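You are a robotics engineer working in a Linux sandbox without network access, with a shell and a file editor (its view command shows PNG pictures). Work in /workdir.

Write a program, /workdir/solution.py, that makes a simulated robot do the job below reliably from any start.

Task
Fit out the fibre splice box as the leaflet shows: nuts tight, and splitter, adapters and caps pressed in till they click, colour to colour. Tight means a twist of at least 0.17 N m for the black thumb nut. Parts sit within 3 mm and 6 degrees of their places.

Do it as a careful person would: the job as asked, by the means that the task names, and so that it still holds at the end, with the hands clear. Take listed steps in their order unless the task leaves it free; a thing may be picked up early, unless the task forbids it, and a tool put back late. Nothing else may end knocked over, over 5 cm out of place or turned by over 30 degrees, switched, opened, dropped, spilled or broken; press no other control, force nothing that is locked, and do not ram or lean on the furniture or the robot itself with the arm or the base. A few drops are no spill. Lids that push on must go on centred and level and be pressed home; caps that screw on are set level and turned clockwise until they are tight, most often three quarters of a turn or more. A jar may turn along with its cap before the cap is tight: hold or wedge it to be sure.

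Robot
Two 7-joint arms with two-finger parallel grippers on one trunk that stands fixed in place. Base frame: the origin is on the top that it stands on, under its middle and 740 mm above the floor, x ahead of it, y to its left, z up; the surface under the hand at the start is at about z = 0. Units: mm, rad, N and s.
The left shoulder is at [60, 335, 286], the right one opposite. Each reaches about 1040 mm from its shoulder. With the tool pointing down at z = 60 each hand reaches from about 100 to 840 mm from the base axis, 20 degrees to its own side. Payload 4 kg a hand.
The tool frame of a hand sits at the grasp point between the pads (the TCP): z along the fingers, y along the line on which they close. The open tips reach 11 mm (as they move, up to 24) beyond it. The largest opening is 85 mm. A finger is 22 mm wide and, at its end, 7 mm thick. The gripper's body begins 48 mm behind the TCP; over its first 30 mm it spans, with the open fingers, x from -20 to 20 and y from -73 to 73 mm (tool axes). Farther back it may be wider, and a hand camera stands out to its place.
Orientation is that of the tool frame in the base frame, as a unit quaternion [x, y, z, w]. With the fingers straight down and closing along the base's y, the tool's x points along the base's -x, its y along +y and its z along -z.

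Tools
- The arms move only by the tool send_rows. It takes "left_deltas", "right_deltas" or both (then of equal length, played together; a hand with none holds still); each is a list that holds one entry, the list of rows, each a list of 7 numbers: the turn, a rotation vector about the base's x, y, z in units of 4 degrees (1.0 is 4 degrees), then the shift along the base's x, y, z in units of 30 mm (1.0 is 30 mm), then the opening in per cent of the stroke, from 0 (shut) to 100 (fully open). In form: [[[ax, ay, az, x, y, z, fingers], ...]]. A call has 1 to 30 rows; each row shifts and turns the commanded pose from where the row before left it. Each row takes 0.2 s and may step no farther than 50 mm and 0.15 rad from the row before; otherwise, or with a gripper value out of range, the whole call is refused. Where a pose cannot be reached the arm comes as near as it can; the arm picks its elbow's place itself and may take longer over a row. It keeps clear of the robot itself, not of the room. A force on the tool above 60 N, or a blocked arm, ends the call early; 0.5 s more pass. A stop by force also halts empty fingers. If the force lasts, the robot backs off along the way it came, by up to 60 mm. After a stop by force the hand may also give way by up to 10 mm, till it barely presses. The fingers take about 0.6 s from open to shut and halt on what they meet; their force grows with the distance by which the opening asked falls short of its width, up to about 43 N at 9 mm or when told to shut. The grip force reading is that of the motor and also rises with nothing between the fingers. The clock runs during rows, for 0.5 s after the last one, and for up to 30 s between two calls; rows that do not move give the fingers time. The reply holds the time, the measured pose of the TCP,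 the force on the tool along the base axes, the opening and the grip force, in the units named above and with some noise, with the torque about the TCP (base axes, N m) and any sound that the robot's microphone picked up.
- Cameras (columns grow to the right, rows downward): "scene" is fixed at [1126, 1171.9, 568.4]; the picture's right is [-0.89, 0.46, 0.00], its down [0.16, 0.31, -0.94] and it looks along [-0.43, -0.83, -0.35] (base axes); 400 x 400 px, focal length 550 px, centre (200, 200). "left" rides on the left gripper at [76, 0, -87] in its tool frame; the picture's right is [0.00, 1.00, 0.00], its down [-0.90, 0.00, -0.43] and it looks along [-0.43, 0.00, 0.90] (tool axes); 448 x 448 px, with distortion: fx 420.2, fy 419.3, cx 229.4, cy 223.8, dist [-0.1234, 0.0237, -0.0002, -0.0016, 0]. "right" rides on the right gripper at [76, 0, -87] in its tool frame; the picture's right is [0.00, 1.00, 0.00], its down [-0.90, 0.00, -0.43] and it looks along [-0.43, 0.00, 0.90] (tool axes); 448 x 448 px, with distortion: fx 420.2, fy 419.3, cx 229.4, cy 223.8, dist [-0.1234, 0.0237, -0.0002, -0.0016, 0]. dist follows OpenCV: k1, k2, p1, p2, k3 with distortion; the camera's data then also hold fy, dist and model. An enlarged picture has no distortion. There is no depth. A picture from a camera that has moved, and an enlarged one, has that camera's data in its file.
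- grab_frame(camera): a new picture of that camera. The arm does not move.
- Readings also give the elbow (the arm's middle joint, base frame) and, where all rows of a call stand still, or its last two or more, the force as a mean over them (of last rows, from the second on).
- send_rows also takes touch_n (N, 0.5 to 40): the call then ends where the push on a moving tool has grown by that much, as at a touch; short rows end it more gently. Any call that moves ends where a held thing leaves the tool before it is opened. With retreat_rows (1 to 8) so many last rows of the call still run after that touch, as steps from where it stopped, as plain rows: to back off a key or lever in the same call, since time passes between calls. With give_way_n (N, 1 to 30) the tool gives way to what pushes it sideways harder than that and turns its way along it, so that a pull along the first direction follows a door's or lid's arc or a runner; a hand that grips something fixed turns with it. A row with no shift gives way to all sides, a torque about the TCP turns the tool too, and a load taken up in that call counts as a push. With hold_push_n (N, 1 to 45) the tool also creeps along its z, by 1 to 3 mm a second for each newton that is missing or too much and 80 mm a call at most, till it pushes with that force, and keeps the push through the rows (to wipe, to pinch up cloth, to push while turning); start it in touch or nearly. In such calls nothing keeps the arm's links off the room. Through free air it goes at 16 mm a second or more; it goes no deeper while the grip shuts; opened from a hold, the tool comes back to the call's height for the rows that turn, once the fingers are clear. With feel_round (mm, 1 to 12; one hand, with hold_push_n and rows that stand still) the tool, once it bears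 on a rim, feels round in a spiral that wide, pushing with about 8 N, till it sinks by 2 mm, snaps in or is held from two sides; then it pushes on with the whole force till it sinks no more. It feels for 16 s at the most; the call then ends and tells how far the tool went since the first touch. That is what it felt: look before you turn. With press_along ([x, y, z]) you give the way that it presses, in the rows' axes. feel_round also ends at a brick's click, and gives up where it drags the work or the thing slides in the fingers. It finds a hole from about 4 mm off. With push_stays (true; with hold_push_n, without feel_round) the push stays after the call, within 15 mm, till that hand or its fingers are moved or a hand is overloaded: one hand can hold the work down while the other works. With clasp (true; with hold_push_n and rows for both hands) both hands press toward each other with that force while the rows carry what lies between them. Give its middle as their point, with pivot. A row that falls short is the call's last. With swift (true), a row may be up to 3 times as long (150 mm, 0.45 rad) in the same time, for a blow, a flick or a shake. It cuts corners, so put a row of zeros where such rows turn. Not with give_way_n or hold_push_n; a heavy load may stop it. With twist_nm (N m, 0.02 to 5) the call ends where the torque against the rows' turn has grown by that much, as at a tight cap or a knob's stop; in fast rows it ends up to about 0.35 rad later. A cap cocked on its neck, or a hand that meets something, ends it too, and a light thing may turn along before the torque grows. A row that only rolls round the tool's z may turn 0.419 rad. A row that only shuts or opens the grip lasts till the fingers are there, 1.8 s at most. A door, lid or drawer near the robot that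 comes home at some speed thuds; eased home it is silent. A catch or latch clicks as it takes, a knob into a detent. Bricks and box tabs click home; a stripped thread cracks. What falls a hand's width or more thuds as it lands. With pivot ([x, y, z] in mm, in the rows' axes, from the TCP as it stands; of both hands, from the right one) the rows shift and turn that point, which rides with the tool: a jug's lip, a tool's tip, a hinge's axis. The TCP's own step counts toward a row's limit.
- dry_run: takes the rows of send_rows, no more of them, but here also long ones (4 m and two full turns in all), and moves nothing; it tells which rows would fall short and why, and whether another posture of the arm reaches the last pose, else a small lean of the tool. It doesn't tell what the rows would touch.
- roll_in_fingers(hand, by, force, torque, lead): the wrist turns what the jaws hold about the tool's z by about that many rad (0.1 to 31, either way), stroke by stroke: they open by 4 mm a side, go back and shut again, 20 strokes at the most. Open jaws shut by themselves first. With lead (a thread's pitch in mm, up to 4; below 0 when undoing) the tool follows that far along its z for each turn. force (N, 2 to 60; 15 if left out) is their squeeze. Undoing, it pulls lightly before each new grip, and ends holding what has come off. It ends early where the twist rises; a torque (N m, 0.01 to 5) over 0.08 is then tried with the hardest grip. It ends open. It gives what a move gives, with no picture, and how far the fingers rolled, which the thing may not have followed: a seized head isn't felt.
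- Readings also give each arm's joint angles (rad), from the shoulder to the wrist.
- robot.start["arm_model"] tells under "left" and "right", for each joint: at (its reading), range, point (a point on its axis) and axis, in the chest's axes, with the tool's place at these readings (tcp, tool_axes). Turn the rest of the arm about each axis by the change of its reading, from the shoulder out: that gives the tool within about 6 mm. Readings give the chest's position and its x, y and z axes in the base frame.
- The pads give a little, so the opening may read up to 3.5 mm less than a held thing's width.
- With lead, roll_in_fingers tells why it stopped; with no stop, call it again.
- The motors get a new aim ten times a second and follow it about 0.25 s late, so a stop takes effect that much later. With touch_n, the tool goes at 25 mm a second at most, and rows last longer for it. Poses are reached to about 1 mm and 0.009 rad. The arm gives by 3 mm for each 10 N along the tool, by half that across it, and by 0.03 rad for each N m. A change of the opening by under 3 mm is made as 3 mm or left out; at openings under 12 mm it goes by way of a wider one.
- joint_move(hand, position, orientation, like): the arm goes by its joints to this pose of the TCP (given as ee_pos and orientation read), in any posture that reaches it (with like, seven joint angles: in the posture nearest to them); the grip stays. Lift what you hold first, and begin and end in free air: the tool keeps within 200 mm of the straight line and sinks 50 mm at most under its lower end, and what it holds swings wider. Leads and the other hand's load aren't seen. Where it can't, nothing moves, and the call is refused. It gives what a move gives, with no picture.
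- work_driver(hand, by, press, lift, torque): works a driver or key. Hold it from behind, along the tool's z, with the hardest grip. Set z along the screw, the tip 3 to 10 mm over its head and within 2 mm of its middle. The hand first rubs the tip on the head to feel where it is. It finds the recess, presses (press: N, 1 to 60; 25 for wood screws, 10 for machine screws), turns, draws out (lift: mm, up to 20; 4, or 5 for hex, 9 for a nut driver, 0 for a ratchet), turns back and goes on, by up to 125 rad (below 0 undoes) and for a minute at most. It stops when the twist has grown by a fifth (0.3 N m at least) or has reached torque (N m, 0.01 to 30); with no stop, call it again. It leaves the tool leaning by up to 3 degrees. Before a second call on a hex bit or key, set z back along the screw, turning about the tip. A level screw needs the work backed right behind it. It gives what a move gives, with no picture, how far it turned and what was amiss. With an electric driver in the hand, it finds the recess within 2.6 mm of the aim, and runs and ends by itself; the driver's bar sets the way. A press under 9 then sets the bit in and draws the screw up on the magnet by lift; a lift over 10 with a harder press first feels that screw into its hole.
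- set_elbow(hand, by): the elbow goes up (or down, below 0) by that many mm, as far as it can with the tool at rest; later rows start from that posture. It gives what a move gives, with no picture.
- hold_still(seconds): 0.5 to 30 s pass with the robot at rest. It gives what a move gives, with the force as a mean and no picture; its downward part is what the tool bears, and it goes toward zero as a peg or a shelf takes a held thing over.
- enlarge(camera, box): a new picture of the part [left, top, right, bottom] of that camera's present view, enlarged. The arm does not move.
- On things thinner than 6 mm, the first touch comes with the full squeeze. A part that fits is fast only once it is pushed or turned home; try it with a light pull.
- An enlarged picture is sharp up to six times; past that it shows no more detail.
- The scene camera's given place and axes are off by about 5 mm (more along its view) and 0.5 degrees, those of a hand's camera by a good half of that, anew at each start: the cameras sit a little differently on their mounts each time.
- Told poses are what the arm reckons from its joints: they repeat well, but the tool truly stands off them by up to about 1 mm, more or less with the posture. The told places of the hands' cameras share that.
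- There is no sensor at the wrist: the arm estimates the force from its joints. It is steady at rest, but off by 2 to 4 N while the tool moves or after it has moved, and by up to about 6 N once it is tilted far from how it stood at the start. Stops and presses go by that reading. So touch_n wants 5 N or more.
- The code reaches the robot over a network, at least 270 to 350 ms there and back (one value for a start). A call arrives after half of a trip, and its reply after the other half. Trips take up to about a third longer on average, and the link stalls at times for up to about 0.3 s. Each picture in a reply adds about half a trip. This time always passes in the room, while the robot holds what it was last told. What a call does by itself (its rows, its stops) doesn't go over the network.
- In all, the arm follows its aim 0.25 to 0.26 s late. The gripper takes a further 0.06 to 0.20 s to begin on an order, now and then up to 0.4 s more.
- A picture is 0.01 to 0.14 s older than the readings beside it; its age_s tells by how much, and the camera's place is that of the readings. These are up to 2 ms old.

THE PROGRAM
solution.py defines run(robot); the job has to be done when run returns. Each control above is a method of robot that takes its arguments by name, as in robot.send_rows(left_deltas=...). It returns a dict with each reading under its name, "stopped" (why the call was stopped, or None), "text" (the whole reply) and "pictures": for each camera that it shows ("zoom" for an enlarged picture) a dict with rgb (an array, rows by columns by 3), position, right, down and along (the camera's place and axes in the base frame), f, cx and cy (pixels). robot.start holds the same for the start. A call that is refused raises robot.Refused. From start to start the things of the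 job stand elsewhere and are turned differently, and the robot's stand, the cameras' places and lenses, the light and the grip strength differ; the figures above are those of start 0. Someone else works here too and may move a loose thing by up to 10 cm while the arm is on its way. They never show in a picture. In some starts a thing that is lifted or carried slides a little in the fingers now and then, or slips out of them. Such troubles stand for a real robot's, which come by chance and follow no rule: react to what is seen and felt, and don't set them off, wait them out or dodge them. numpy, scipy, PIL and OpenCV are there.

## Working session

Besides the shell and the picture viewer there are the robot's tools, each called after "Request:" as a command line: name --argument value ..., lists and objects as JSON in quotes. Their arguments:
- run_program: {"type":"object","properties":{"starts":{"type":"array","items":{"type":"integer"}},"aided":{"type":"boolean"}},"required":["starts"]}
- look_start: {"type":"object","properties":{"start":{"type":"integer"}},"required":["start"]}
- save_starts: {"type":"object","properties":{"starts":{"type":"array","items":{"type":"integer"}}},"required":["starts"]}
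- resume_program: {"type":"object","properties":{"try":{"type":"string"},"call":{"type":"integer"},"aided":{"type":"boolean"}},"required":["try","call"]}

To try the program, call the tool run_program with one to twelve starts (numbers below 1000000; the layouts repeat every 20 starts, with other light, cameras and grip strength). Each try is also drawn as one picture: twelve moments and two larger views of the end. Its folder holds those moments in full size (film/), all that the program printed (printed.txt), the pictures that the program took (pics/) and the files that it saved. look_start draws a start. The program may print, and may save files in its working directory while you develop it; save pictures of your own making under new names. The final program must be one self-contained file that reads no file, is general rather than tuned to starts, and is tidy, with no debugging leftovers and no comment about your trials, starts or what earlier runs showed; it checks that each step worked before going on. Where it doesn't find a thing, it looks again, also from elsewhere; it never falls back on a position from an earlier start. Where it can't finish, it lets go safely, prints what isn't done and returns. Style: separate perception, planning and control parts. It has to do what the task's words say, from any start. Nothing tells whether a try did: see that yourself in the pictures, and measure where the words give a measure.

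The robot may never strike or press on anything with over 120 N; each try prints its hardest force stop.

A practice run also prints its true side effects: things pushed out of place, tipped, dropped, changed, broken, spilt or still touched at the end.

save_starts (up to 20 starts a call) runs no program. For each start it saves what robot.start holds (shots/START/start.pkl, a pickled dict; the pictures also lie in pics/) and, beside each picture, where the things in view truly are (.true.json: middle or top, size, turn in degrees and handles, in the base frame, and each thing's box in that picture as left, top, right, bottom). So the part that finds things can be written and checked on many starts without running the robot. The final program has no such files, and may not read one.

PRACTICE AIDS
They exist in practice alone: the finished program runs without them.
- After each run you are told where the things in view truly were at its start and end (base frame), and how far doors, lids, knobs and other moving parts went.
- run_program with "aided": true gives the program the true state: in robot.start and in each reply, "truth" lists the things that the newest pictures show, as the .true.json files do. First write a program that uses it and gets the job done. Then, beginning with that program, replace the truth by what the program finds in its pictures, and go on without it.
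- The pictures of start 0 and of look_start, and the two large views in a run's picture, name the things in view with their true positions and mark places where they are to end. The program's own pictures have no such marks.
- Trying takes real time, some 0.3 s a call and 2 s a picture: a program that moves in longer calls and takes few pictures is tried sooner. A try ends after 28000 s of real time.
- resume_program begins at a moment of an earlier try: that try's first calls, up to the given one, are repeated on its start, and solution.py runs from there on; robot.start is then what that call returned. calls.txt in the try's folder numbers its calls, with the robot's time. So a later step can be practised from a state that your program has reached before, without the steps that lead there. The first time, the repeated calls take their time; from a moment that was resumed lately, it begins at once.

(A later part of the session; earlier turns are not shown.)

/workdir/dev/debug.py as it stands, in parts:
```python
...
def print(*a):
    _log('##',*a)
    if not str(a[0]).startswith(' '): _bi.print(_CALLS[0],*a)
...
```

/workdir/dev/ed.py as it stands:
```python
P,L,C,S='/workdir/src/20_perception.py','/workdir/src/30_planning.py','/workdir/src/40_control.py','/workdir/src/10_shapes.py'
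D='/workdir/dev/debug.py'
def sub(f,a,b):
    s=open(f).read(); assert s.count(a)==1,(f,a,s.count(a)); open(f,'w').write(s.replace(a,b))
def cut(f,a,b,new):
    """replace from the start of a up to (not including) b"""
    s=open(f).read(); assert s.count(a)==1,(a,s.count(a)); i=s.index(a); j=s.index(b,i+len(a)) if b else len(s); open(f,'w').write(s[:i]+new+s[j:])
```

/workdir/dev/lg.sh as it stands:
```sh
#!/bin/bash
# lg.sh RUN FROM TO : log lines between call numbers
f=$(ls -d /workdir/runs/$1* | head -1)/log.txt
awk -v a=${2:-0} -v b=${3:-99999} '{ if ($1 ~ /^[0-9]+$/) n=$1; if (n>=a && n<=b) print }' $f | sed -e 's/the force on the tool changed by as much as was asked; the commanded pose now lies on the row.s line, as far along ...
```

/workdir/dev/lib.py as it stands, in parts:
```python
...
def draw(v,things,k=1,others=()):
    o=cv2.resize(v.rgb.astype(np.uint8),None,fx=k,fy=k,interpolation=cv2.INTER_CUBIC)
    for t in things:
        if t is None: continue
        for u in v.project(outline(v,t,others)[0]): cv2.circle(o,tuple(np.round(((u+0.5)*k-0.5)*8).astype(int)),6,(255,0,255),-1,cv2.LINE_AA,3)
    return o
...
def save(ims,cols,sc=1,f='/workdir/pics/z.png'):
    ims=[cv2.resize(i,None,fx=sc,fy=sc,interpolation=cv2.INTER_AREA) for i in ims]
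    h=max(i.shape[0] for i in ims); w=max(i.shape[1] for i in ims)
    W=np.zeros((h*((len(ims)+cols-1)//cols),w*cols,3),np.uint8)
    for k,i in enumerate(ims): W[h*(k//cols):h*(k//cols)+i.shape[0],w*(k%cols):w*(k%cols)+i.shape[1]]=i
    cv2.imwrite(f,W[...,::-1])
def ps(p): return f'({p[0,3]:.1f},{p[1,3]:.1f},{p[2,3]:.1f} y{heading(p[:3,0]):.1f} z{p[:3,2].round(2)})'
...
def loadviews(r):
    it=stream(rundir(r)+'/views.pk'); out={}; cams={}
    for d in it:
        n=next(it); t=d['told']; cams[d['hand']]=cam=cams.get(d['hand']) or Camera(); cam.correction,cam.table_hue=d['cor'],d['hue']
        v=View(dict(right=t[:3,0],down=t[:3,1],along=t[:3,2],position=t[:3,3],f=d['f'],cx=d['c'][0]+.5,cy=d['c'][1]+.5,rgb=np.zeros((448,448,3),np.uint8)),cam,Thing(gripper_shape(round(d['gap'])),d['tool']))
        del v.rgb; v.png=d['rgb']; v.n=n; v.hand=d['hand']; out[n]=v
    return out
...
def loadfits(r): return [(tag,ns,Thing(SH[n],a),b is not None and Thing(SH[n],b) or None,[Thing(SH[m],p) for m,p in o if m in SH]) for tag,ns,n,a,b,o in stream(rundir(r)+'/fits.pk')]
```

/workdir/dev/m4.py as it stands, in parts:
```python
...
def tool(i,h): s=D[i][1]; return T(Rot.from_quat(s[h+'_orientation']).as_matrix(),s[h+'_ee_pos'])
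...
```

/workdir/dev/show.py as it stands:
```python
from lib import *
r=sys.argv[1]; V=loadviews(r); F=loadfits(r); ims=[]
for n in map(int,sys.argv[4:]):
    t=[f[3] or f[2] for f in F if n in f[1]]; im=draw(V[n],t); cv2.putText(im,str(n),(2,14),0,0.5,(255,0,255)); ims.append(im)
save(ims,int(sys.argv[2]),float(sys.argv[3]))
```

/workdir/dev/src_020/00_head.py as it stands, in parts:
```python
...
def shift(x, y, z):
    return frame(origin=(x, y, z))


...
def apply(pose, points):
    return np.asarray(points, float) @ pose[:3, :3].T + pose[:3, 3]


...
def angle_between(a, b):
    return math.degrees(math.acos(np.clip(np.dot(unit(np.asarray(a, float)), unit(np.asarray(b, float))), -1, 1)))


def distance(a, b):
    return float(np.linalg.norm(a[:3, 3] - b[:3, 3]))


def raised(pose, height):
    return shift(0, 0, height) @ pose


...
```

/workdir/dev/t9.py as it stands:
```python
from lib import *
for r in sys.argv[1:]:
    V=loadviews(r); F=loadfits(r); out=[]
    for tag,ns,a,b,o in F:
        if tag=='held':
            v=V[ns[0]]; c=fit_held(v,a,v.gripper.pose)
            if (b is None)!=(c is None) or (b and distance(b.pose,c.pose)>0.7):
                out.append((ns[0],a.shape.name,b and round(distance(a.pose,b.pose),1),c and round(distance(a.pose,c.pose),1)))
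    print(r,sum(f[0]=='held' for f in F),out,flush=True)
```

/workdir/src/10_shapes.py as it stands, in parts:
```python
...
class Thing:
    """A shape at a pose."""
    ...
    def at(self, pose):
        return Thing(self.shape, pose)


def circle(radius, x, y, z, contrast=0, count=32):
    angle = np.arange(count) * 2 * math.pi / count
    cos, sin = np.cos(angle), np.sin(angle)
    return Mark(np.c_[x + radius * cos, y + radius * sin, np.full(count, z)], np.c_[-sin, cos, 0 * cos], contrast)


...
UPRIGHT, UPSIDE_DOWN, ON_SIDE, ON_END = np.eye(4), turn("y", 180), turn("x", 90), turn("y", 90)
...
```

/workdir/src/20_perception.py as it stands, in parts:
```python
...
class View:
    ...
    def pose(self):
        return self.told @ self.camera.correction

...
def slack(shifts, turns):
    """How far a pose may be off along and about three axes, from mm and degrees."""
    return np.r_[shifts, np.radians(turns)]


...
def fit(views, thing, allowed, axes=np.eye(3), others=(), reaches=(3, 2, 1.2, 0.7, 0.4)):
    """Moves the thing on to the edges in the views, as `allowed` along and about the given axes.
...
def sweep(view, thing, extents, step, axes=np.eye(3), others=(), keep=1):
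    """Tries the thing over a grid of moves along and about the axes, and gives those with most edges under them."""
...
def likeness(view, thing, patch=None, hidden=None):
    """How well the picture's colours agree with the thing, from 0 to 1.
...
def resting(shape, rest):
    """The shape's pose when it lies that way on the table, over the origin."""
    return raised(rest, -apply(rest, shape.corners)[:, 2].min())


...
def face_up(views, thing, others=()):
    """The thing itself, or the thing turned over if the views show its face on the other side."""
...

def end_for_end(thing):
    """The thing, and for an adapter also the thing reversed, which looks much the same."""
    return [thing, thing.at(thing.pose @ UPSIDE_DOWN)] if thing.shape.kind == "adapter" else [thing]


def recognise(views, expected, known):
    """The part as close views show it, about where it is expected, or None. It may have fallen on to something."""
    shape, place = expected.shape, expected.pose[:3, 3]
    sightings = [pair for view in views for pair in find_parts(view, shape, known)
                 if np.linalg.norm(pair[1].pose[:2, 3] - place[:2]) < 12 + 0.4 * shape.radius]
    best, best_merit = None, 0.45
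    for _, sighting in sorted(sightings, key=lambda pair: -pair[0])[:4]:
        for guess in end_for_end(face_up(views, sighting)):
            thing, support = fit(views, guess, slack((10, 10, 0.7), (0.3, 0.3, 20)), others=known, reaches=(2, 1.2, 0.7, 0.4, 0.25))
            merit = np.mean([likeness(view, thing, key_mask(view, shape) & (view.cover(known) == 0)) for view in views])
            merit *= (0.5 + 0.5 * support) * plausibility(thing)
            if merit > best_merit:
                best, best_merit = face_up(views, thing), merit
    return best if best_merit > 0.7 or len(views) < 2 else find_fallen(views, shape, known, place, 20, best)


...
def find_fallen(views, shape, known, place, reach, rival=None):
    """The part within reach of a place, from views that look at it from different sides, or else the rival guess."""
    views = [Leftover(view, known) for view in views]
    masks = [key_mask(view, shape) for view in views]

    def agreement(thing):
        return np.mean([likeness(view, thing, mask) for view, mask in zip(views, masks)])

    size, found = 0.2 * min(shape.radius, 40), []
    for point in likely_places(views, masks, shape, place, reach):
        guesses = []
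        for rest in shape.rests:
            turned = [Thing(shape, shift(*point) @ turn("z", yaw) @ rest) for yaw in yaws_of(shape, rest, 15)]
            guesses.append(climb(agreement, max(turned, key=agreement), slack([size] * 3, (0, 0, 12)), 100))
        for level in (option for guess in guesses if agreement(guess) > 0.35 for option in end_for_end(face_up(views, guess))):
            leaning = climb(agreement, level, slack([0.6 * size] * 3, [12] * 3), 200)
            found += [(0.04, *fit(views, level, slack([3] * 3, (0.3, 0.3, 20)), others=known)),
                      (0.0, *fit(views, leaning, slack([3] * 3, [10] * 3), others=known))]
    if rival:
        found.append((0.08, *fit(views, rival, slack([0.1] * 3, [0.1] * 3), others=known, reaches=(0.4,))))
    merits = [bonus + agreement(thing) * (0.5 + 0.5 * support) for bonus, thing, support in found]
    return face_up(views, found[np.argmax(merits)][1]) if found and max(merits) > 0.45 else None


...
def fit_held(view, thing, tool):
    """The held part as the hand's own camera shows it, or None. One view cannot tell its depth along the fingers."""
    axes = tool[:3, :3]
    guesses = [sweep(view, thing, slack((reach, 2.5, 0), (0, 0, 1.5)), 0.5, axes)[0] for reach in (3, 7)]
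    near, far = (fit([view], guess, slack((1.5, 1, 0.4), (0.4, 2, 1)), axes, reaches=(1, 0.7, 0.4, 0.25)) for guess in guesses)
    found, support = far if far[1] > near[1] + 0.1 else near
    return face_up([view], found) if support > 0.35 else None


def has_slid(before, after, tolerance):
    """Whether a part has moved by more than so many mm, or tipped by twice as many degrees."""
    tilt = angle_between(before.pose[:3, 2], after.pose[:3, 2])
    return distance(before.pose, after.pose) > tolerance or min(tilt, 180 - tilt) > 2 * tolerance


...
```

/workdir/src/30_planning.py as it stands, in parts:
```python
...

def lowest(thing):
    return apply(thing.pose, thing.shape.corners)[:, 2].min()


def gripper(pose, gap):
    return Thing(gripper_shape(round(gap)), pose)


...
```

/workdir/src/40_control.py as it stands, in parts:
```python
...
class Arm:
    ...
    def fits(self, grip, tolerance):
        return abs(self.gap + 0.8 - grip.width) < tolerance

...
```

View /workdir/pics/z.png

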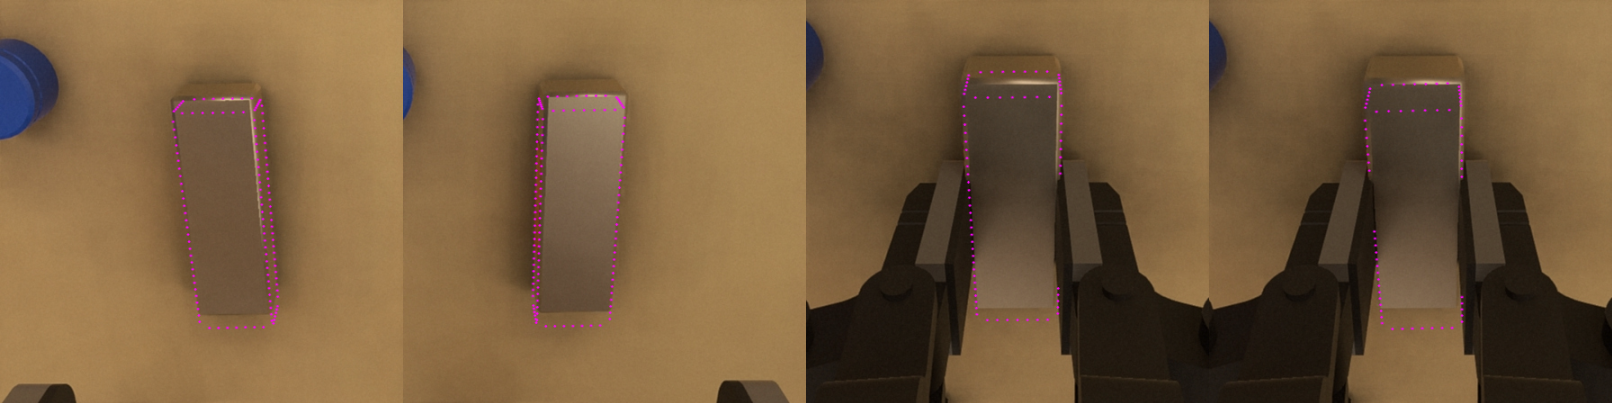

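```bash
cd /workdir/dev && cat > e.py <<'E'
from ed import *
cut(P,"    axes = tool[:3, :3]\n    guesses","    return face_up([view], found)",'''    axes, fits = tool[:3, :3], []
    for aside in (0, 3, -3, 6, -6):
        guess = sweep(view, thing.at(shift(*aside * axes[:, 0]) @ thing.pose), slack((1.5, 2.5, 0), (0, 0, 1.5)), 0.5, axes)[0]
        fits.append(fit([view], guess, slack((1.5, 1, 0.4), (0.4, 2, 1)), axes, reaches=(1, 0.7, 0.4, 0.25)))
    found, support = max(fits, key=lambda pair: pair[1] - 0.02 * distance(pair[0].pose, thing.pose))
''')
cut(P,"def end_for_end(","def recognise(",'''def look_alikes(thing):
    """The thing in its pose, and in those that are easily mistaken for it."""
    moves = {"adapter": [UPSIDE_DOWN], "splitter": [shift(4, 0, 0), shift(-4, 0, 0)]}.get(thing.shape.kind, [])
    return [thing] + [thing.at(thing.pose @ move) for move in moves]


''')
s=open(P).read().replace("end_for_end(","look_alikes("); open(P,'w').write(s)
E
python3 e.py; cat >> t9.py <<'E'
E
cat > t11.py <<'E'
from lib import *
import builtins
ff=find_fallen
def find_fallen(views,shape,known,place,reach,rival=None):
    t=time.time(); r=ff(views,shape,known,place,reach,rival); print('   fallen',shape.name,rival and ps(rival.pose),r and ps(r.pose),round(time.time()-t)); return r
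for r in sys.argv[1:]:
    V=loadviews(r); F=loadfits(r); out=[]
    for tag,ns,a,b,o in F:
        if tag=='rec' and b:
            c=recognise([V[n] for n in ns],b,o)
            if c is None or distance(b.pose,c.pose)>0.7 or angle_between(b.pose[:3,2],c.pose[:3,2])>2:
                print(r,ns,a.shape.name,ps(b.pose),c and ps(c.pose),flush=True)
E
(python3 t9.py 020_start{40,44,49,50,53,57} > /tmp/a.txt & python3 t9.py 020_start{54,56,58,59} 019_start{28,35,36} > /tmp/b.txt; wait; cat /tmp/a.txt /tmp/b.txt)
(python3 t11.py 020_start{40,49,57} > /tmp/a.txt 2>&1 & python3 t11.py 020_start{56,58,59} > /tmp/b.txt 2>&1; wait; cat /tmp/a.txt /tmp/b.txt)
```

```text
020_start40 46 []
020_start44 47 []
020_start49 46 [(275, 'splitter', 0.9, 0.6)]
020_start50 47 [(273, 'splitter', 0.5, 1.1), (323, 'grommet', 0.7, 1.3)]
020_start53 46 [(270, 'splitter', 0.6, 0.4), (276, 'splitter', 0.4, 1.2), (288, 'splitter', 0.4, 1.2)]
020_start57 50 [(281, 'splitter', 3.1, 3.8), (288, 'splitter', 0.6, 6.5)]
020_start54 46 [(286, 'splitter', 0.3, 0.9), (324, 'grommet', 0.7, 4.3)]
020_start56 24 [(134, 'green cassette', 1.3, 0.9), (312, 'splitter', 0.7, 1.2), (319, 'splitter', 0.8, 0.6), (324, 'splitter', 0.2, 2.1), (365, 'grommet', 2.1, 5.3)]
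020_start58 54 [(197, 'cover', 0.3, 1.2)]
020_start59 27 [(286, 'splitter', 3.4, 0.4)]
019_start28 48 [(280, 'splitter', 0.4, 0.5)]
019_start35 48 [(271, 'splitter', 0.4, 1.0)]
019_start36 20 []
020_start57 [271, 274] splitter (590.4,279.8,6.2 y117.8 z[ 0.88  0.47 -0.  ]) (592.2,276.4,6.2 y117.8 z[ 0.88  0.47 -0.  ])
020_start57 [310, 313] splitter (550.3,274.2,6.5 y89.4 z[ 1.   -0.01 -0.  ]) (550.5,274.7,4.3 y89.5 z[ 1.   -0.01  0.  ])
020_start56 [296, 299] splitter (654.4,239.7,6.2 y-75.8 z[-0.97 -0.24  0.  ]) (654.2,240.0,4.7 y-76.2 z[-0.97 -0.24 -0.  ])
020_start56 [471, 474] grommet (490.8,-160.4,12.5 y92.9 z[1.   0.05 0.  ]) (494.1,-159.5,18.2 y91.8 z[-0. -0.  1.])
020_start56 [497, 500] grommet (493.4,-159.2,12.4 y-86.3 z[-1.   -0.07  0.  ]) (493.9,-159.5,20.4 y91.8 z[-0. -0.  1.])
020_start58 [329, 332] splitter (655.0,48.5,6.3 y58.7 z[ 0.85 -0.52 -0.  ]) (655.1,49.5,3.7 y58.0 z[ 0.85 -0.53 -0.  ])
020_start58 [519, 522] green adapter (452.8,-300.1,12.2 y96.0 z[ 0.99  0.11 -0.  ]) (451.9,-300.1,11.4 y-90.1 z[-1.  0. -0.])
020_start58 [863, 866] yellow cap (614.0,181.3,8.5 y-6.9 z[ 0. -0.  1.]) (614.1,181.1,7.5 y-6.7 z[ 0. -0.  1.])
020_start59 [276, 279] splitter (703.2,-24.9,6.7 y-166.4 z[-0.24  0.97  0.  ]) (702.9,-24.6,3.2 y-167.3 z[-0.22  0.98 -0.  ])
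```

```bash
cd /workdir/dev && cat > t10.py <<'E'
from lib import *
ims=[]
for r,n in (('020_start54',324),('020_start56',365),('020_start57',281),('020_start56',324),('020_start59',286),('020_start50',323)):
    V=loadviews(r); F=loadfits(r)
    for tag,ns,a,b,o in F:
        if tag=='held' and ns[0]==n:
            view=V[n]; axes=view.gripper.pose[:3,:3]; out=[]
            for aside in (0, 3, -3, 6, -6):
                guess = sweep(view, a.at(shift(*aside * axes[:, 0]) @ a.pose), slack((1.5, 2.5, 0), (0, 0, 1.5)), 0.5, axes)[0]
                t,s=fit([view], guess, slack((1.5, 1, 0.4), (0.4, 2, 1)), axes, reaches=(1, 0.7, 0.4, 0.25)); out.append((((t.pose-a.pose)[:3,3]@axes).round(1).tolist(),round(s,2),round(likeness(view,t),2)))
            print(r,n,out); ims+=[draw(view,[b]),draw(view,[fit_held(view,a,view.gripper.pose)])]
save(ims,4,0.8)
E
python3 t10.py
```

```text
020_start54 324 [([-0.2, -0.6, -0.1], 0.48, 0.99), ([2.9, -1.1, -0.0], 0.43, 0.93), ([-1.8, -1.0, -0.0], 0.47, 0.97), ([4.3, -1.0, -0.1], 0.33, 0.91), ([-4.2, -1.0, 0.0], 0.58, 0.94)]
020_start56 365 [([0.1, -0.2, 0.6], 0.4, 0.84), ([3.9, -0.7, 0.1], 0.53, 0.92), ([-3.1, -0.7, 0.1], 0.4, 0.76), ([5.3, 0.6, 0.1], 0.57, 0.89), ([-3.1, 0.1, 0.0], 0.38, 0.76)]
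020_start57 281 [([-2.0, -0.1, 0.1], 0.52, 0.9), ([3.8, 0.1, -0.2], 0.73, 0.97), ([-3.1, -0.1, 0.3], 0.51, 0.88), ([4.2, 0.2, -0.1], 0.7, 0.96), ([-7.6, -0.1, 0.1], 0.42, 0.85)]
020_start56 324 [([-0.0, -0.1, 0.2], 0.79, 0.82), ([2.0, -0.2, -0.0], 0.83, 0.72), ([-0.8, -0.1, 0.2], 0.36, 0.79), ([6.1, -0.3, 0.1], 0.3, 0.45), ([-5.5, 0.0, -0.0], 0.16, 0.53)]
020_start59 286 [([-0.1, 0.4, 0.1], 0.64, 0.89), ([1.0, 0.4, -0.0], 0.59, 0.89), ([-3.3, -0.0, -0.1], 0.49, 0.87), ([4.2, 0.5, -0.1], 0.43, 0.85), ([-3.9, -0.0, 0.0], 0.57, 0.87)]
020_start50 323 [([0.5, -0.5, 0.1], 0.53, 0.99), ([0.3, -1.3, 0.0], 0.57, 0.98), ([-1.0, -0.7, 0.1], 0.37, 0.98), ([4.1, 0.6, -0.4], 0.38, 0.92), ([-7.2, -0.8, 0.0], 0.47, 0.87)]
```

View /workdir/pics/z.png

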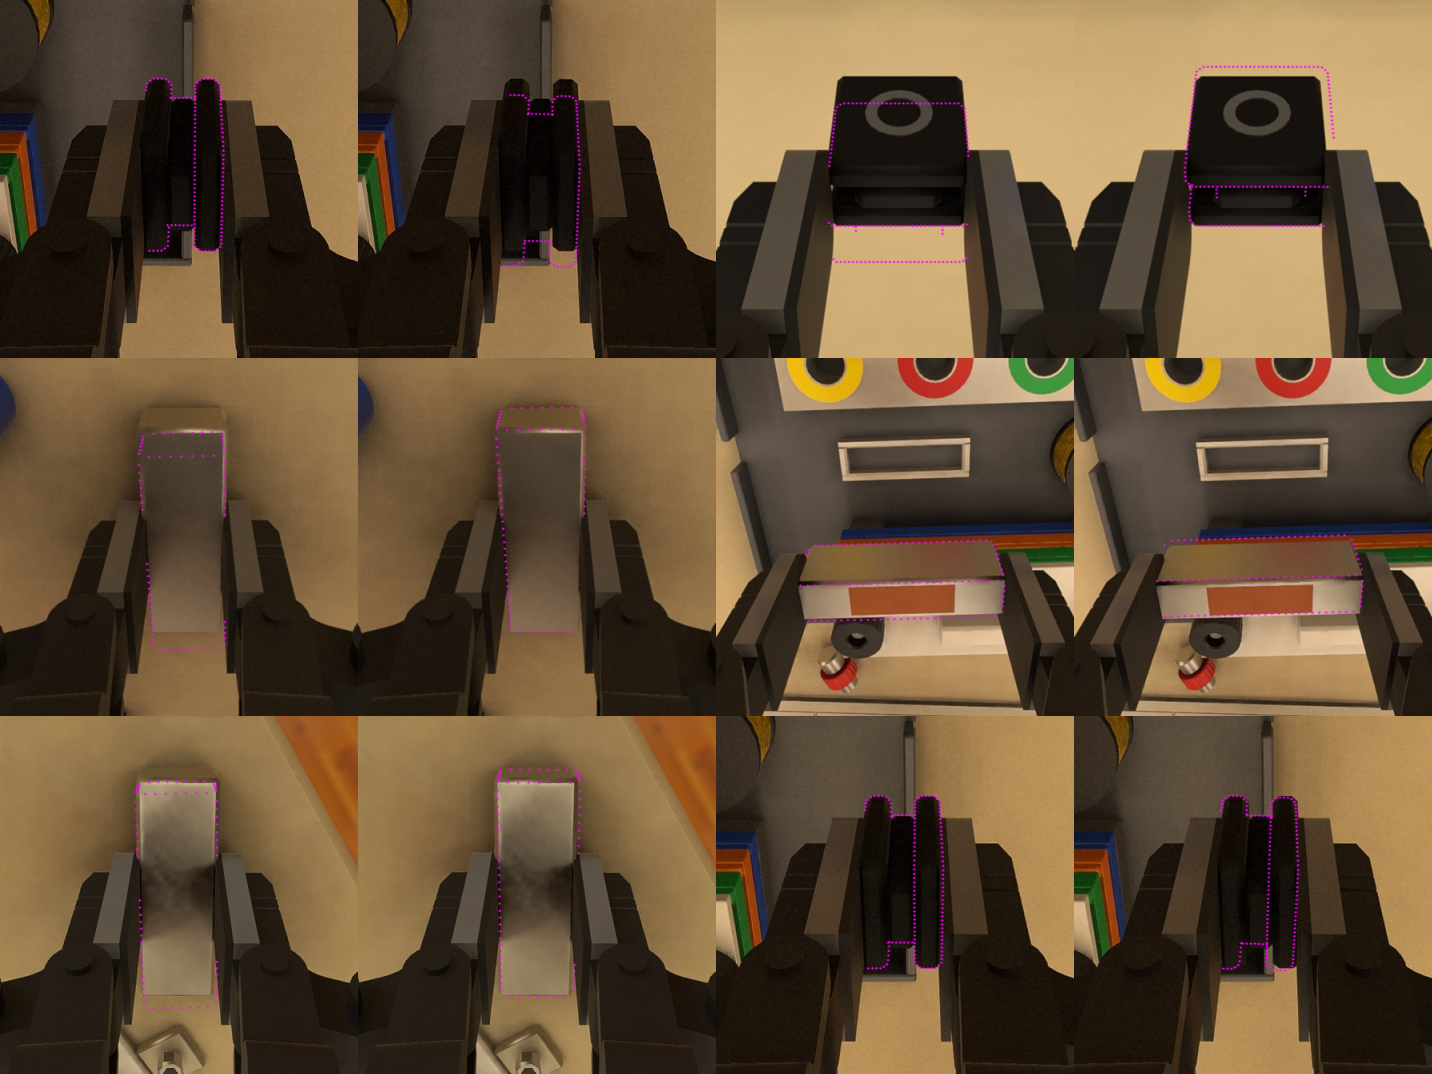

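```bash
cd /workdir/dev && cat > e.py <<'E'
from ed import *
sub(P,"key=lambda pair: pair[1] - 0.02 * distance(pair[0].pose, thing.pose))","key=lambda pair: pair[1] + 1.5 * likeness(view, pair[0]) - 0.02 * distance(pair[0].pose, thing.pose))")
cut(P,"    if rival:\n","    merits = [bonus",'''    found = [entry for entry in found if lowest(entry[1]) > -3]
    if rival:
        found = [entry for entry in found if has_slid(rival, entry[1], 5)]
        found.append((0.08, *fit(views, rival, slack([0.1] * 3, [0.1] * 3), others=known, reaches=(0.4,))))
''')
sub(L,'''def lowest(thing):
    return apply(thing.pose, thing.shape.corners)[:, 2].min()


''','')
sub(S,'''def circle(radius''','''def lowest(thing):
    return apply(thing.pose, thing.shape.corners)[:, 2].min()


def circle(radius''')
sub(P,"return raised(rest, -apply(rest, shape.corners)[:, 2].min())","return raised(rest, -lowest(Thing(shape, rest)))")
E
python3 e.py; sed -i 's/^ff=find_fallen/import lib; ff=find_fallen/; s/^for r in sys/lib.find_fallen=find_fallen\nfor r in sys/' t11.py
(python3 t9.py 020_start{50,53,57} > /tmp/a.txt & python3 t9.py 020_start{54,56,58,59} > /tmp/b.txt; wait; cat /tmp/a.txt /tmp/b.txt)
(python3 t11.py 020_start{40,49,57} > /tmp/a.txt 2>&1 & python3 t11.py 020_start{56,58,59} > /tmp/b.txt 2>&1; wait; cat /tmp/a.txt /tmp/b.txt)
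```

```text
020_start50 47 [(273, 'splitter', 0.5, 1.1), (323, 'grommet', 0.7, 1.3)]
020_start53 46 [(270, 'splitter', 0.6, 0.4), (276, 'splitter', 0.4, 1.2), (288, 'splitter', 0.4, 1.2)]
020_start57 50 [(281, 'splitter', 3.1, 3.8), (288, 'splitter', 0.6, 6.5), (327, 'splitter', 0.7, 1.8)]
020_start54 46 [(279, 'splitter', 0.9, 6.1), (286, 'splitter', 0.3, 0.9)]
020_start56 24 [(134, 'green cassette', 1.3, 0.9), (319, 'splitter', 0.8, 0.6), (365, 'grommet', 2.1, 3.9)]
020_start58 54 [(346, 'splitter', 0.2, 5.3)]
020_start59 27 [(286, 'splitter', 3.4, 0.4), (292, 'splitter', 3.5, 6.9), (321, 'splitter', 0.7, 1.7)]
   fallen blue cassette (516.1,-300.9,5.8 y111.5 z[ 0. -0.  1.]) (516.1,-300.9,5.8 y111.5 z[ 0. -0.  1.]) 1
   fallen orange cassette (343.1,-121.2,5.8 y98.9 z[-0.  0.  1.]) (343.1,-121.2,5.8 y98.9 z[-0.  0.  1.]) 1
   fallen green cassette (625.6,-324.3,6.0 y85.6 z[ 0. -0.  1.]) (625.6,-324.3,6.0 y85.6 z[ 0. -0.  1.]) 1
   fallen green adapter (684.3,60.0,11.6 y-69.0 z[-0.93 -0.36 -0.  ]) (684.3,60.0,11.6 y-69.0 z[-0.93 -0.36 -0.  ]) 2
   fallen red adapter (627.5,74.0,12.0 y164.9 z[ 0.26  0.97 -0.  ]) (627.5,74.0,12.0 y164.9 z[ 0.26  0.97 -0.  ]) 2
   fallen blue cassette (540.9,-222.2,5.6 y82.0 z[-0. -0.  1.]) (540.9,-222.2,5.6 y82.0 z[-0. -0.  1.]) 1
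   fallen orange cassette (446.9,-231.9,5.7 y98.6 z[ 0. -0.  1.]) (446.9,-231.9,5.7 y98.6 z[ 0. -0.  1.]) 1
   fallen green cassette (631.9,-232.8,5.2 y90.7 z[-0. -0.  1.]) (631.9,-232.8,5.2 y90.7 z[-0. -0.  1.]) 1
   fallen green cassette (656.0,-314.9,5.9 y84.7 z[-0. -0.  1.]) (656.0,-314.9,5.9 y84.7 z[-0. -0.  1.]) 1
020_start57 [271, 274] splitter (590.4,279.8,6.2 y117.8 z[ 0.88  0.47 -0.  ]) (592.2,276.4,6.2 y117.8 z[ 0.88  0.47 -0.  ])
   fallen splitter (550.2,274.1,6.0 y89.2 z[ 1.   -0.01  0.  ]) (550.2,274.1,5.9 y89.2 z[ 1.   -0.01  0.  ]) 3
   fallen blue cassette (546.3,-257.6,5.6 y87.0 z[ 0. -0.  1.]) (546.3,-257.6,5.6 y87.0 z[ 0. -0.  1.]) 1
   fallen orange cassette (432.0,-271.0,5.6 y73.8 z[-0. -0.  1.]) (432.0,-271.0,5.6 y73.8 z[-0. -0.  1.]) 1
   fallen cover (284.0,-344.7,1.7 y105.0 z[ 0. -0.  1.]) (284.0,-344.7,1.7 y105.0 z[ 0. -0.  1.]) 0
   fallen splitter (654.4,239.7,6.2 y-75.8 z[-0.97 -0.24  0.  ]) (654.4,239.7,6.2 y-75.8 z[-0.97 -0.24  0.  ]) 3
   fallen grommet (490.7,-160.9,12.8 y96.1 z[ 0.99  0.11 -0.  ]) (494.1,-159.5,18.2 y91.8 z[-0. -0.  1.]) 1
020_start56 [471, 474] grommet (490.8,-160.4,12.5 y92.9 z[1.   0.05 0.  ]) (494.1,-159.5,18.2 y91.8 z[-0. -0.  1.])
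   fallen grommet (493.4,-159.2,12.4 y-86.3 z[-1.   -0.07  0.  ]) (493.9,-159.5,20.4 y91.8 z[-0. -0.  1.]) 1
020_start56 [497, 500] grommet (493.4,-159.2,12.4 y-86.3 z[-1.   -0.07  0.  ]) (493.9,-159.5,20.4 y91.8 z[-0. -0.  1.])
   fallen blue cassette (541.2,-331.5,5.5 y91.7 z[-0. -0.  1.]) (541.2,-331.5,5.5 y91.7 z[-0. -0.  1.]) 1
   fallen orange cassette (441.3,-355.9,5.7 y95.9 z[ 0. -0.  1.]) (441.3,-355.9,5.7 y95.9 z[ 0. -0.  1.]) 1
   fallen green cassette (621.3,-348.2,5.5 y90.8 z[-0. -0.  1.]) (621.3,-348.2,5.5 y90.8 z[-0. -0.  1.]) 1
   fallen splitter (655.0,48.4,6.3 y58.8 z[ 0.86 -0.52 -0.  ]) (655.0,48.4,6.3 y58.8 z[ 0.86 -0.52 -0.  ]) 3
   fallen green adapter (453.0,-300.1,12.5 y97.1 z[0.99 0.12 0.  ]) (452.9,-300.2,11.8 y86.1 z[ 0.99 -0.04  0.13]) 7
020_start58 [519, 522] green adapter (452.8,-300.1,12.2 y96.0 z[ 0.99  0.11 -0.  ]) (452.9,-300.2,11.8 y86.1 z[ 0.99 -0.04  0.13])
   fallen green adapter (556.3,-302.4,12.0 y-179.3 z[-0.01  1.    0.  ]) (556.3,-302.4,12.0 y-179.3 z[-0.01  1.    0.  ]) 2
   fallen red adapter (470.0,222.5,11.6 y-0.4 z[-0.01 -1.   -0.  ]) (470.0,222.5,11.6 y-0.4 z[-0.01 -1.   -0.  ]) 7
020_start58 [863, 866] yellow cap (614.0,181.3,8.5 y-6.9 z[ 0. -0.  1.]) (614.1,181.1,7.5 y-6.7 z[ 0. -0.  1.])
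   fallen blue cassette (271.8,-300.9,6.1 y41.1 z[-0. -0.  1.]) (271.8,-300.9,6.1 y41.1 z[-0. -0.  1.]) 1
   fallen green cassette (307.3,-393.0,5.8 y56.2 z[-0. -0.  1.]) (307.3,-393.0,5.8 y56.2 z[-0. -0.  1.]) 1
   fallen splitter (703.7,-24.0,6.4 y-166.4 z[-0.23  0.97 -0.  ]) (703.7,-24.0,6.4 y-166.4 z[-0.23  0.97 -0.  ]) 2
020_start59 [276, 279] splitter (703.2,-24.9,6.7 y-166.4 z[-0.24  0.97  0.  ]) (703.7,-24.0,6.4 y-166.4 z[-0.23  0.97 -0.  ])
```

```bash
cd /workdir/dev && cat > e.py <<'E'
from ed import *
cut(P,"    found, support = max(fits, key","    return face_up([view], found)",'''    matt = thing.shape.solids[0].colour != "metal"
    found, support = max(fits, key=lambda pair: pair[1] + matt * likeness(view, pair[0]) - 0.03 * distance(pair[0].pose, thing.pose))
''')
E
python3 e.py; (python3 t9.py 020_start{50,53,57,49} > /tmp/a.txt & python3 t9.py 020_start{54,56,58,59} > /tmp/b.txt; wait; cat /tmp/a.txt /tmp/b.txt); W=200 ./lg.sh 020_start58 496 565 | grep -v "  err" | cut -c1-190; python3 show.py 020_start58 4 0.8 519 522 529 504
```

```text
020_start50 47 [(273, 'splitter', 0.5, 1.1), (323, 'grommet', 0.7, 1.3)]
020_start53 46 [(270, 'splitter', 0.6, 0.4), (276, 'splitter', 0.4, 1.2), (288, 'splitter', 0.4, 1.2)]
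020_start57 50 [(281, 'splitter', 3.1, 3.8)]
020_start49 46 [(275, 'splitter', 0.9, 0.6)]
020_start54 46 [(286, 'splitter', 0.3, 0.9)]
020_start56 24 [(134, 'green cassette', 1.3, 0.9), (312, 'splitter', 0.7, 1.2), (319, 'splitter', 0.8, 0.6), (365, 'grommet', 2.1, 3.9)]
020_start58 54 [(197, 'cover', 0.3, 1.2)]
020_start59 27 [(286, 'splitter', 3.4, 0.4)]
496 1101s r 8 {'touch_n': 8} [634.7, -53.9, 27.7] F [0.6, -0.5, -2.7] gap 38.9 0.1
497 1103s r 1  [634.8, -53.9, 28.0] F [0.5, -0.6, -2.5] gap 23.2 35.8
     fit fit_held 498 [-0.  -0.1  0.1] [ 0.2 -0.4  0. ] support 0.62 
   held 498 [-0.   0.1 -0.1] [ 0.   0.4 -0. ] moved 0.2 0.4 (628.4,-56.6,11.6 y-66.6 z[-0.92 -0.4  -0.01]) [('TRUE', [629.0, -56.0, 12.0], 112.0, 90)]
499 1105s r 4  [634.4, -53.7, 82.2] F [-0.1, 0.2, -2.9] gap 23.2 36.1
501 1111s r 22  [450.7, -316.0, 116.4] F [3.6, -1.4, -2.2] gap 23.2 35.9
503 1118s l 27  [449.3, -227.4, 182.2] F [-0.4, -0.7, 2.0] gap 85.1 0.0
     fit fit_held 504 [-0.1  0.9 -0.2] [-0.1 -0.   0. ] support 0.74 
   held 504 [2.5 0.1 0.8] [ 0.   0.1 -0.1] moved 2.6 0.1 (450.8,-300.6,107.5 y180.0 z[-0.    0.71  0.7 ]) [('TRUE', [451.0, -301.0, 107.0], -90.0, 45)]
## Trying again: the green adapter has slid in the fingers.
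506 1120s r 2  [450.1, -322.0, 122.3] F [2.8, 0.0, -1.9] gap 23.2 35.6
508 1127s l 27  [469.5, 480.1, 320.1] F [0.5, 0.7, 0.7] gap 85.1 0.0
510 1132s r 19  [457.4, -299.5, 83.6] F [0.3, -2.6, -1.2] gap 23.2 35.5
511 1133s r 3  [456.5, -300.1, 48.4] F [-0.8, -1.7, -1.1] gap 23.2 35.7
512 1136s r 11 {'touch_n': 6} [456.7, -300.1, 29.0] F [0.2, -2.0, -1.1] gap 23.2 35.8 stopped in row 11: TOUCH
513 1138s r 1  [456.9, -300.1, 29.0] F [0.3, -2.0, -1.4] gap 36.1 0.0
515 1140s r 4  [457.3, -299.8, 83.9] F [0.1, 0.7, -2.2] gap 36.1 0.0
518 1142s r 4  [455.9, -265.5, 113.6] F [0.4, -3.5, -1.2] gap 85.1 0.1
521 1144s r 4  [456.5, -335.1, 113.2] F [0.7, -2.0, -0.4] gap 85.1 0.0
   recognise [519, 522] green adapter [ 450.  -300.    12.3] green adapter (452.8,-300.1,12.2 y96.0 z[ 0.99  0.11 -0.  ])
525 1148s r 4  [446.8, -300.3, 78.7] F [-0.5, -0.6, -1.6] gap 38.4 0.0
526 1149s r 2  [445.8, -300.8, 56.3] F [0.5, -2.7, -2.9] gap 38.4 0.1
527 1152s r 8 {'touch_n': 8} [446.2, -300.7, 28.3] F [-1.6, -2.4, -2.2] gap 38.4 0.1
528 1153s r 1  [446.3, -300.7, 28.5] F [-1.5, -2.3, -1.8] gap 24.4 35.9
     fit fit_held 529 [ 0.  -0.3  0.1] [ 0.2 -1.8  0. ] support 0.43 
   held 529 [-0.   0.3 -0.1] [0.1 1.8 1.5] moved 0.3 2.3 (452.8,-300.3,12.3 y94.6 z[1.   0.08 0.03]) [('TRUE', [453.0, -300.0, 12.0], -90.0, 90)]
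530 1155s r 4  [446.1, -300.4, 83.4] F [-1.1, -1.4, -1.9] gap 24.4 35.3
532 1161s r 19  [509.2, -336.6, 117.0] F [0.4, -0.2, -4.0] gap 24.4 35.7
534 1168s l 27  [509.6, -250.0, 182.9] F [-1.7, -0.8, -1.0] gap 85.1 0.0
     fit fit_held 535 [-0.1 -0.   0.3] [ 2.5  0.1 -0. ] support 0.42 
   held 535 [ 1.2 -0.1 -0.2] [-0.   2.5  0.1] moved 1.2 2.5 (509.2,-320.0,111.0 y179.9 z[0.   0.66 0.75]) [('TRUE', [509.0, -320.0, 109.0], -90.0, 134)]
     fit hand_over 536 [ 0.  -0.2 -0.1] [ 0.  -0.1  0.1] support 0.51 like 0.76
537 1170s l 3  [508.4, -279.8, 153.5] F [-0.9, 1.4, -0.2] gap 24.1 0.0
538 1173s l 8 {'touch_n': 8} [508.8, -298.1, 132.3] F [-1.8, 0.1, 0.6] gap 24.1 0.2
539 1174s l 1  [509.1, -298.0, 132.6] F [-1.8, 0.2, 0.6] gap 16.0 35.8
540 1176s l 1  [508.7, -298.1, 132.5] F [-1.1, 0.0, 0.2] gap 23.5 0.0
541 1178s l 4  [508.7, -251.0, 185.2] F [-0.3, -1.2, -1.2] gap 23.5 0.0
542 1178s r 1  [509.2, -336.5, 117.1] F [0.4, -0.2, -4.2] gap 24.4 35.6
544 1185s l 26  [469.7, 480.9, 319.5] F [-1.0, -0.4, -0.6] gap 23.5 0.1
546 1187s r 3  [490.1, -336.6, 116.9] F [0.6, 0.8, -2.3] gap 24.4 35.5
548 1194s l 27  [489.7, -252.4, 184.4] F [-1.8, -0.4, 1.4] gap 85.1 0.1
     fit fit_held 549 [-0.  -0.1 -0.1] [ 0.6 -0.2  0.3] support 0.48 
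   held 549 [-0.6  0.5  0. ] [-0.   0.6  1.2] moved 0.8 1.3 (490.5,-320.7,109.9 y179.2 z[0.02 0.67 0.74]) [('TRUE', [490.0, -321.0, 109.0], -90.0, 133)]
     fit hand_over 550 [-0.2 -1.1 -0.6] [-0.4  0.2 -0.2] support 0.49 like 0.72
551 1197s l 3  [490.7, -281.1, 152.3] F [-1.0, 0.3, -0.2] gap 24.1 0.1
552 1199s l 8 {'touch_n': 8} [490.1, -300.4, 130.8] F [-2.0, -1.1, -0.2] gap 24.1 0.1
553 1201s l 1  [490.3, -300.3, 130.9] F [-1.2, -1.2, 0.6] gap 15.7 36.3
554 1202s l 1  [490.3, -300.3, 131.1] F [-1.4, -0.6, 0.3] gap 24.4 0.0
555 1204s l 4  [491.8, -252.1, 182.6] F [-0.9, -0.8, -0.5] gap 24.4 0.0
556 1205s r 1  [490.1, -336.7, 116.9] F [0.2, 1.5, -2.7] gap 24.1 36.1
558 1212s l 27  [469.3, 480.3, 320.5] F [-0.6, -0.3, 0.2] gap 24.4 0.1
560 1218s r 26  [446.5, -295.9, 83.2] F [-0.8, -1.3, -2.2] gap 23.2 36.2
561 1220s r 3  [446.9, -295.5, 48.6] F [-0.5, -1.7, -3.2] gap 23.2 36.2
562 1222s r 11 {'touch_n': 6} [447.2, -295.4, 39.9] F [-0.6, -1.3, -1.7] gap 0.0 25.9 stopped in row 6: TOUCH
## Trying again: the green adapter left the fingers.
564 1224s r 5  [450.4, -301.8, 125.2] F [0.2, -1.7, -2.6] gap 0.0 26.6
```

View /workdir/pics/z.png

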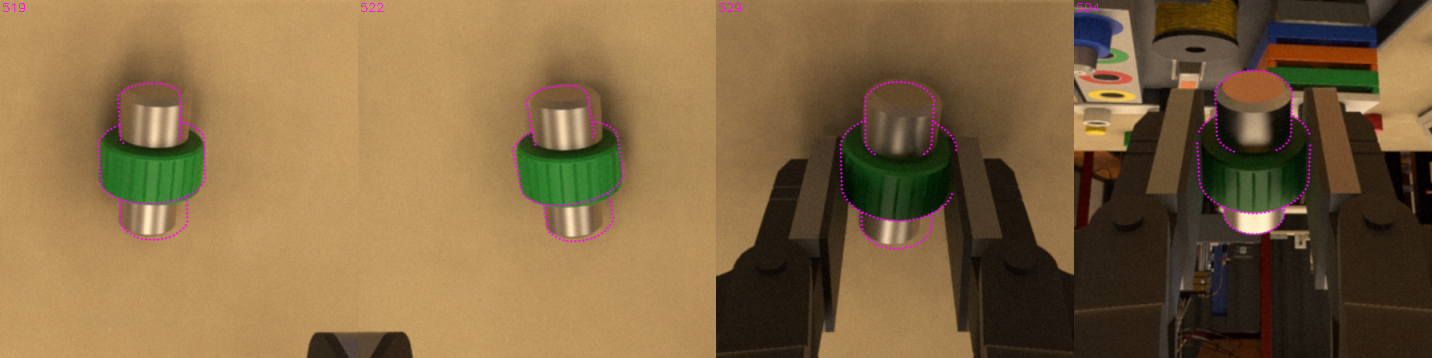

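```bash
cd /workdir && ls && wc -l src/*.py dev/*.py
```

```text
dev
pics
runs
shots
solution.py
src
start0
    86 src/00_head.py
   218 src/10_shapes.py
   591 src/20_perception.py
   359 src/30_planning.py
   637 src/40_control.py
     8 dev/a.py
    12 dev/b.py
    37 dev/col.py
    81 dev/debug.py
     4 dev/e.py
     7 dev/ed.py
    42 dev/lib.py
    49 dev/m1.py
    34 dev/m2.py
    54 dev/m3.py
    27 dev/m4.py
    85 dev/meas.py
    38 dev/mini.py
    14 dev/mont.py
     5 dev/show.py
     5 dev/sv.py
    13 dev/t1.py
    12 dev/t10.py
    13 dev/t11.py
    31 dev/t2.py
    22 dev/t3.py
    27 dev/t4.py
    15 dev/t5.py
    15 dev/t6.py
    10 dev/t7.py
     7 dev/t8.py
     9 dev/t9.py
    82 dev/tmp_motion.py
    36 dev/x_drop.py
    13 dev/x_pos.py
    20 dev/x_press.py
     8 dev/x_sub.py
  2726 total
Run 019 (aided, 12 starts 21-39): 8 whole. Fail: 22,39 leaning cassette picks; 36 splitter slid + force stops in recover; 37 splitter dropped, not found. Files >40MB get lost on restart.
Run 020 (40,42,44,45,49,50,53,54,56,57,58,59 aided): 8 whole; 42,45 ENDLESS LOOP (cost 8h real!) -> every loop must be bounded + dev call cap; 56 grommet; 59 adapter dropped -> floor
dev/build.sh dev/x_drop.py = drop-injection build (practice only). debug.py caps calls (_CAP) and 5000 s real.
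```

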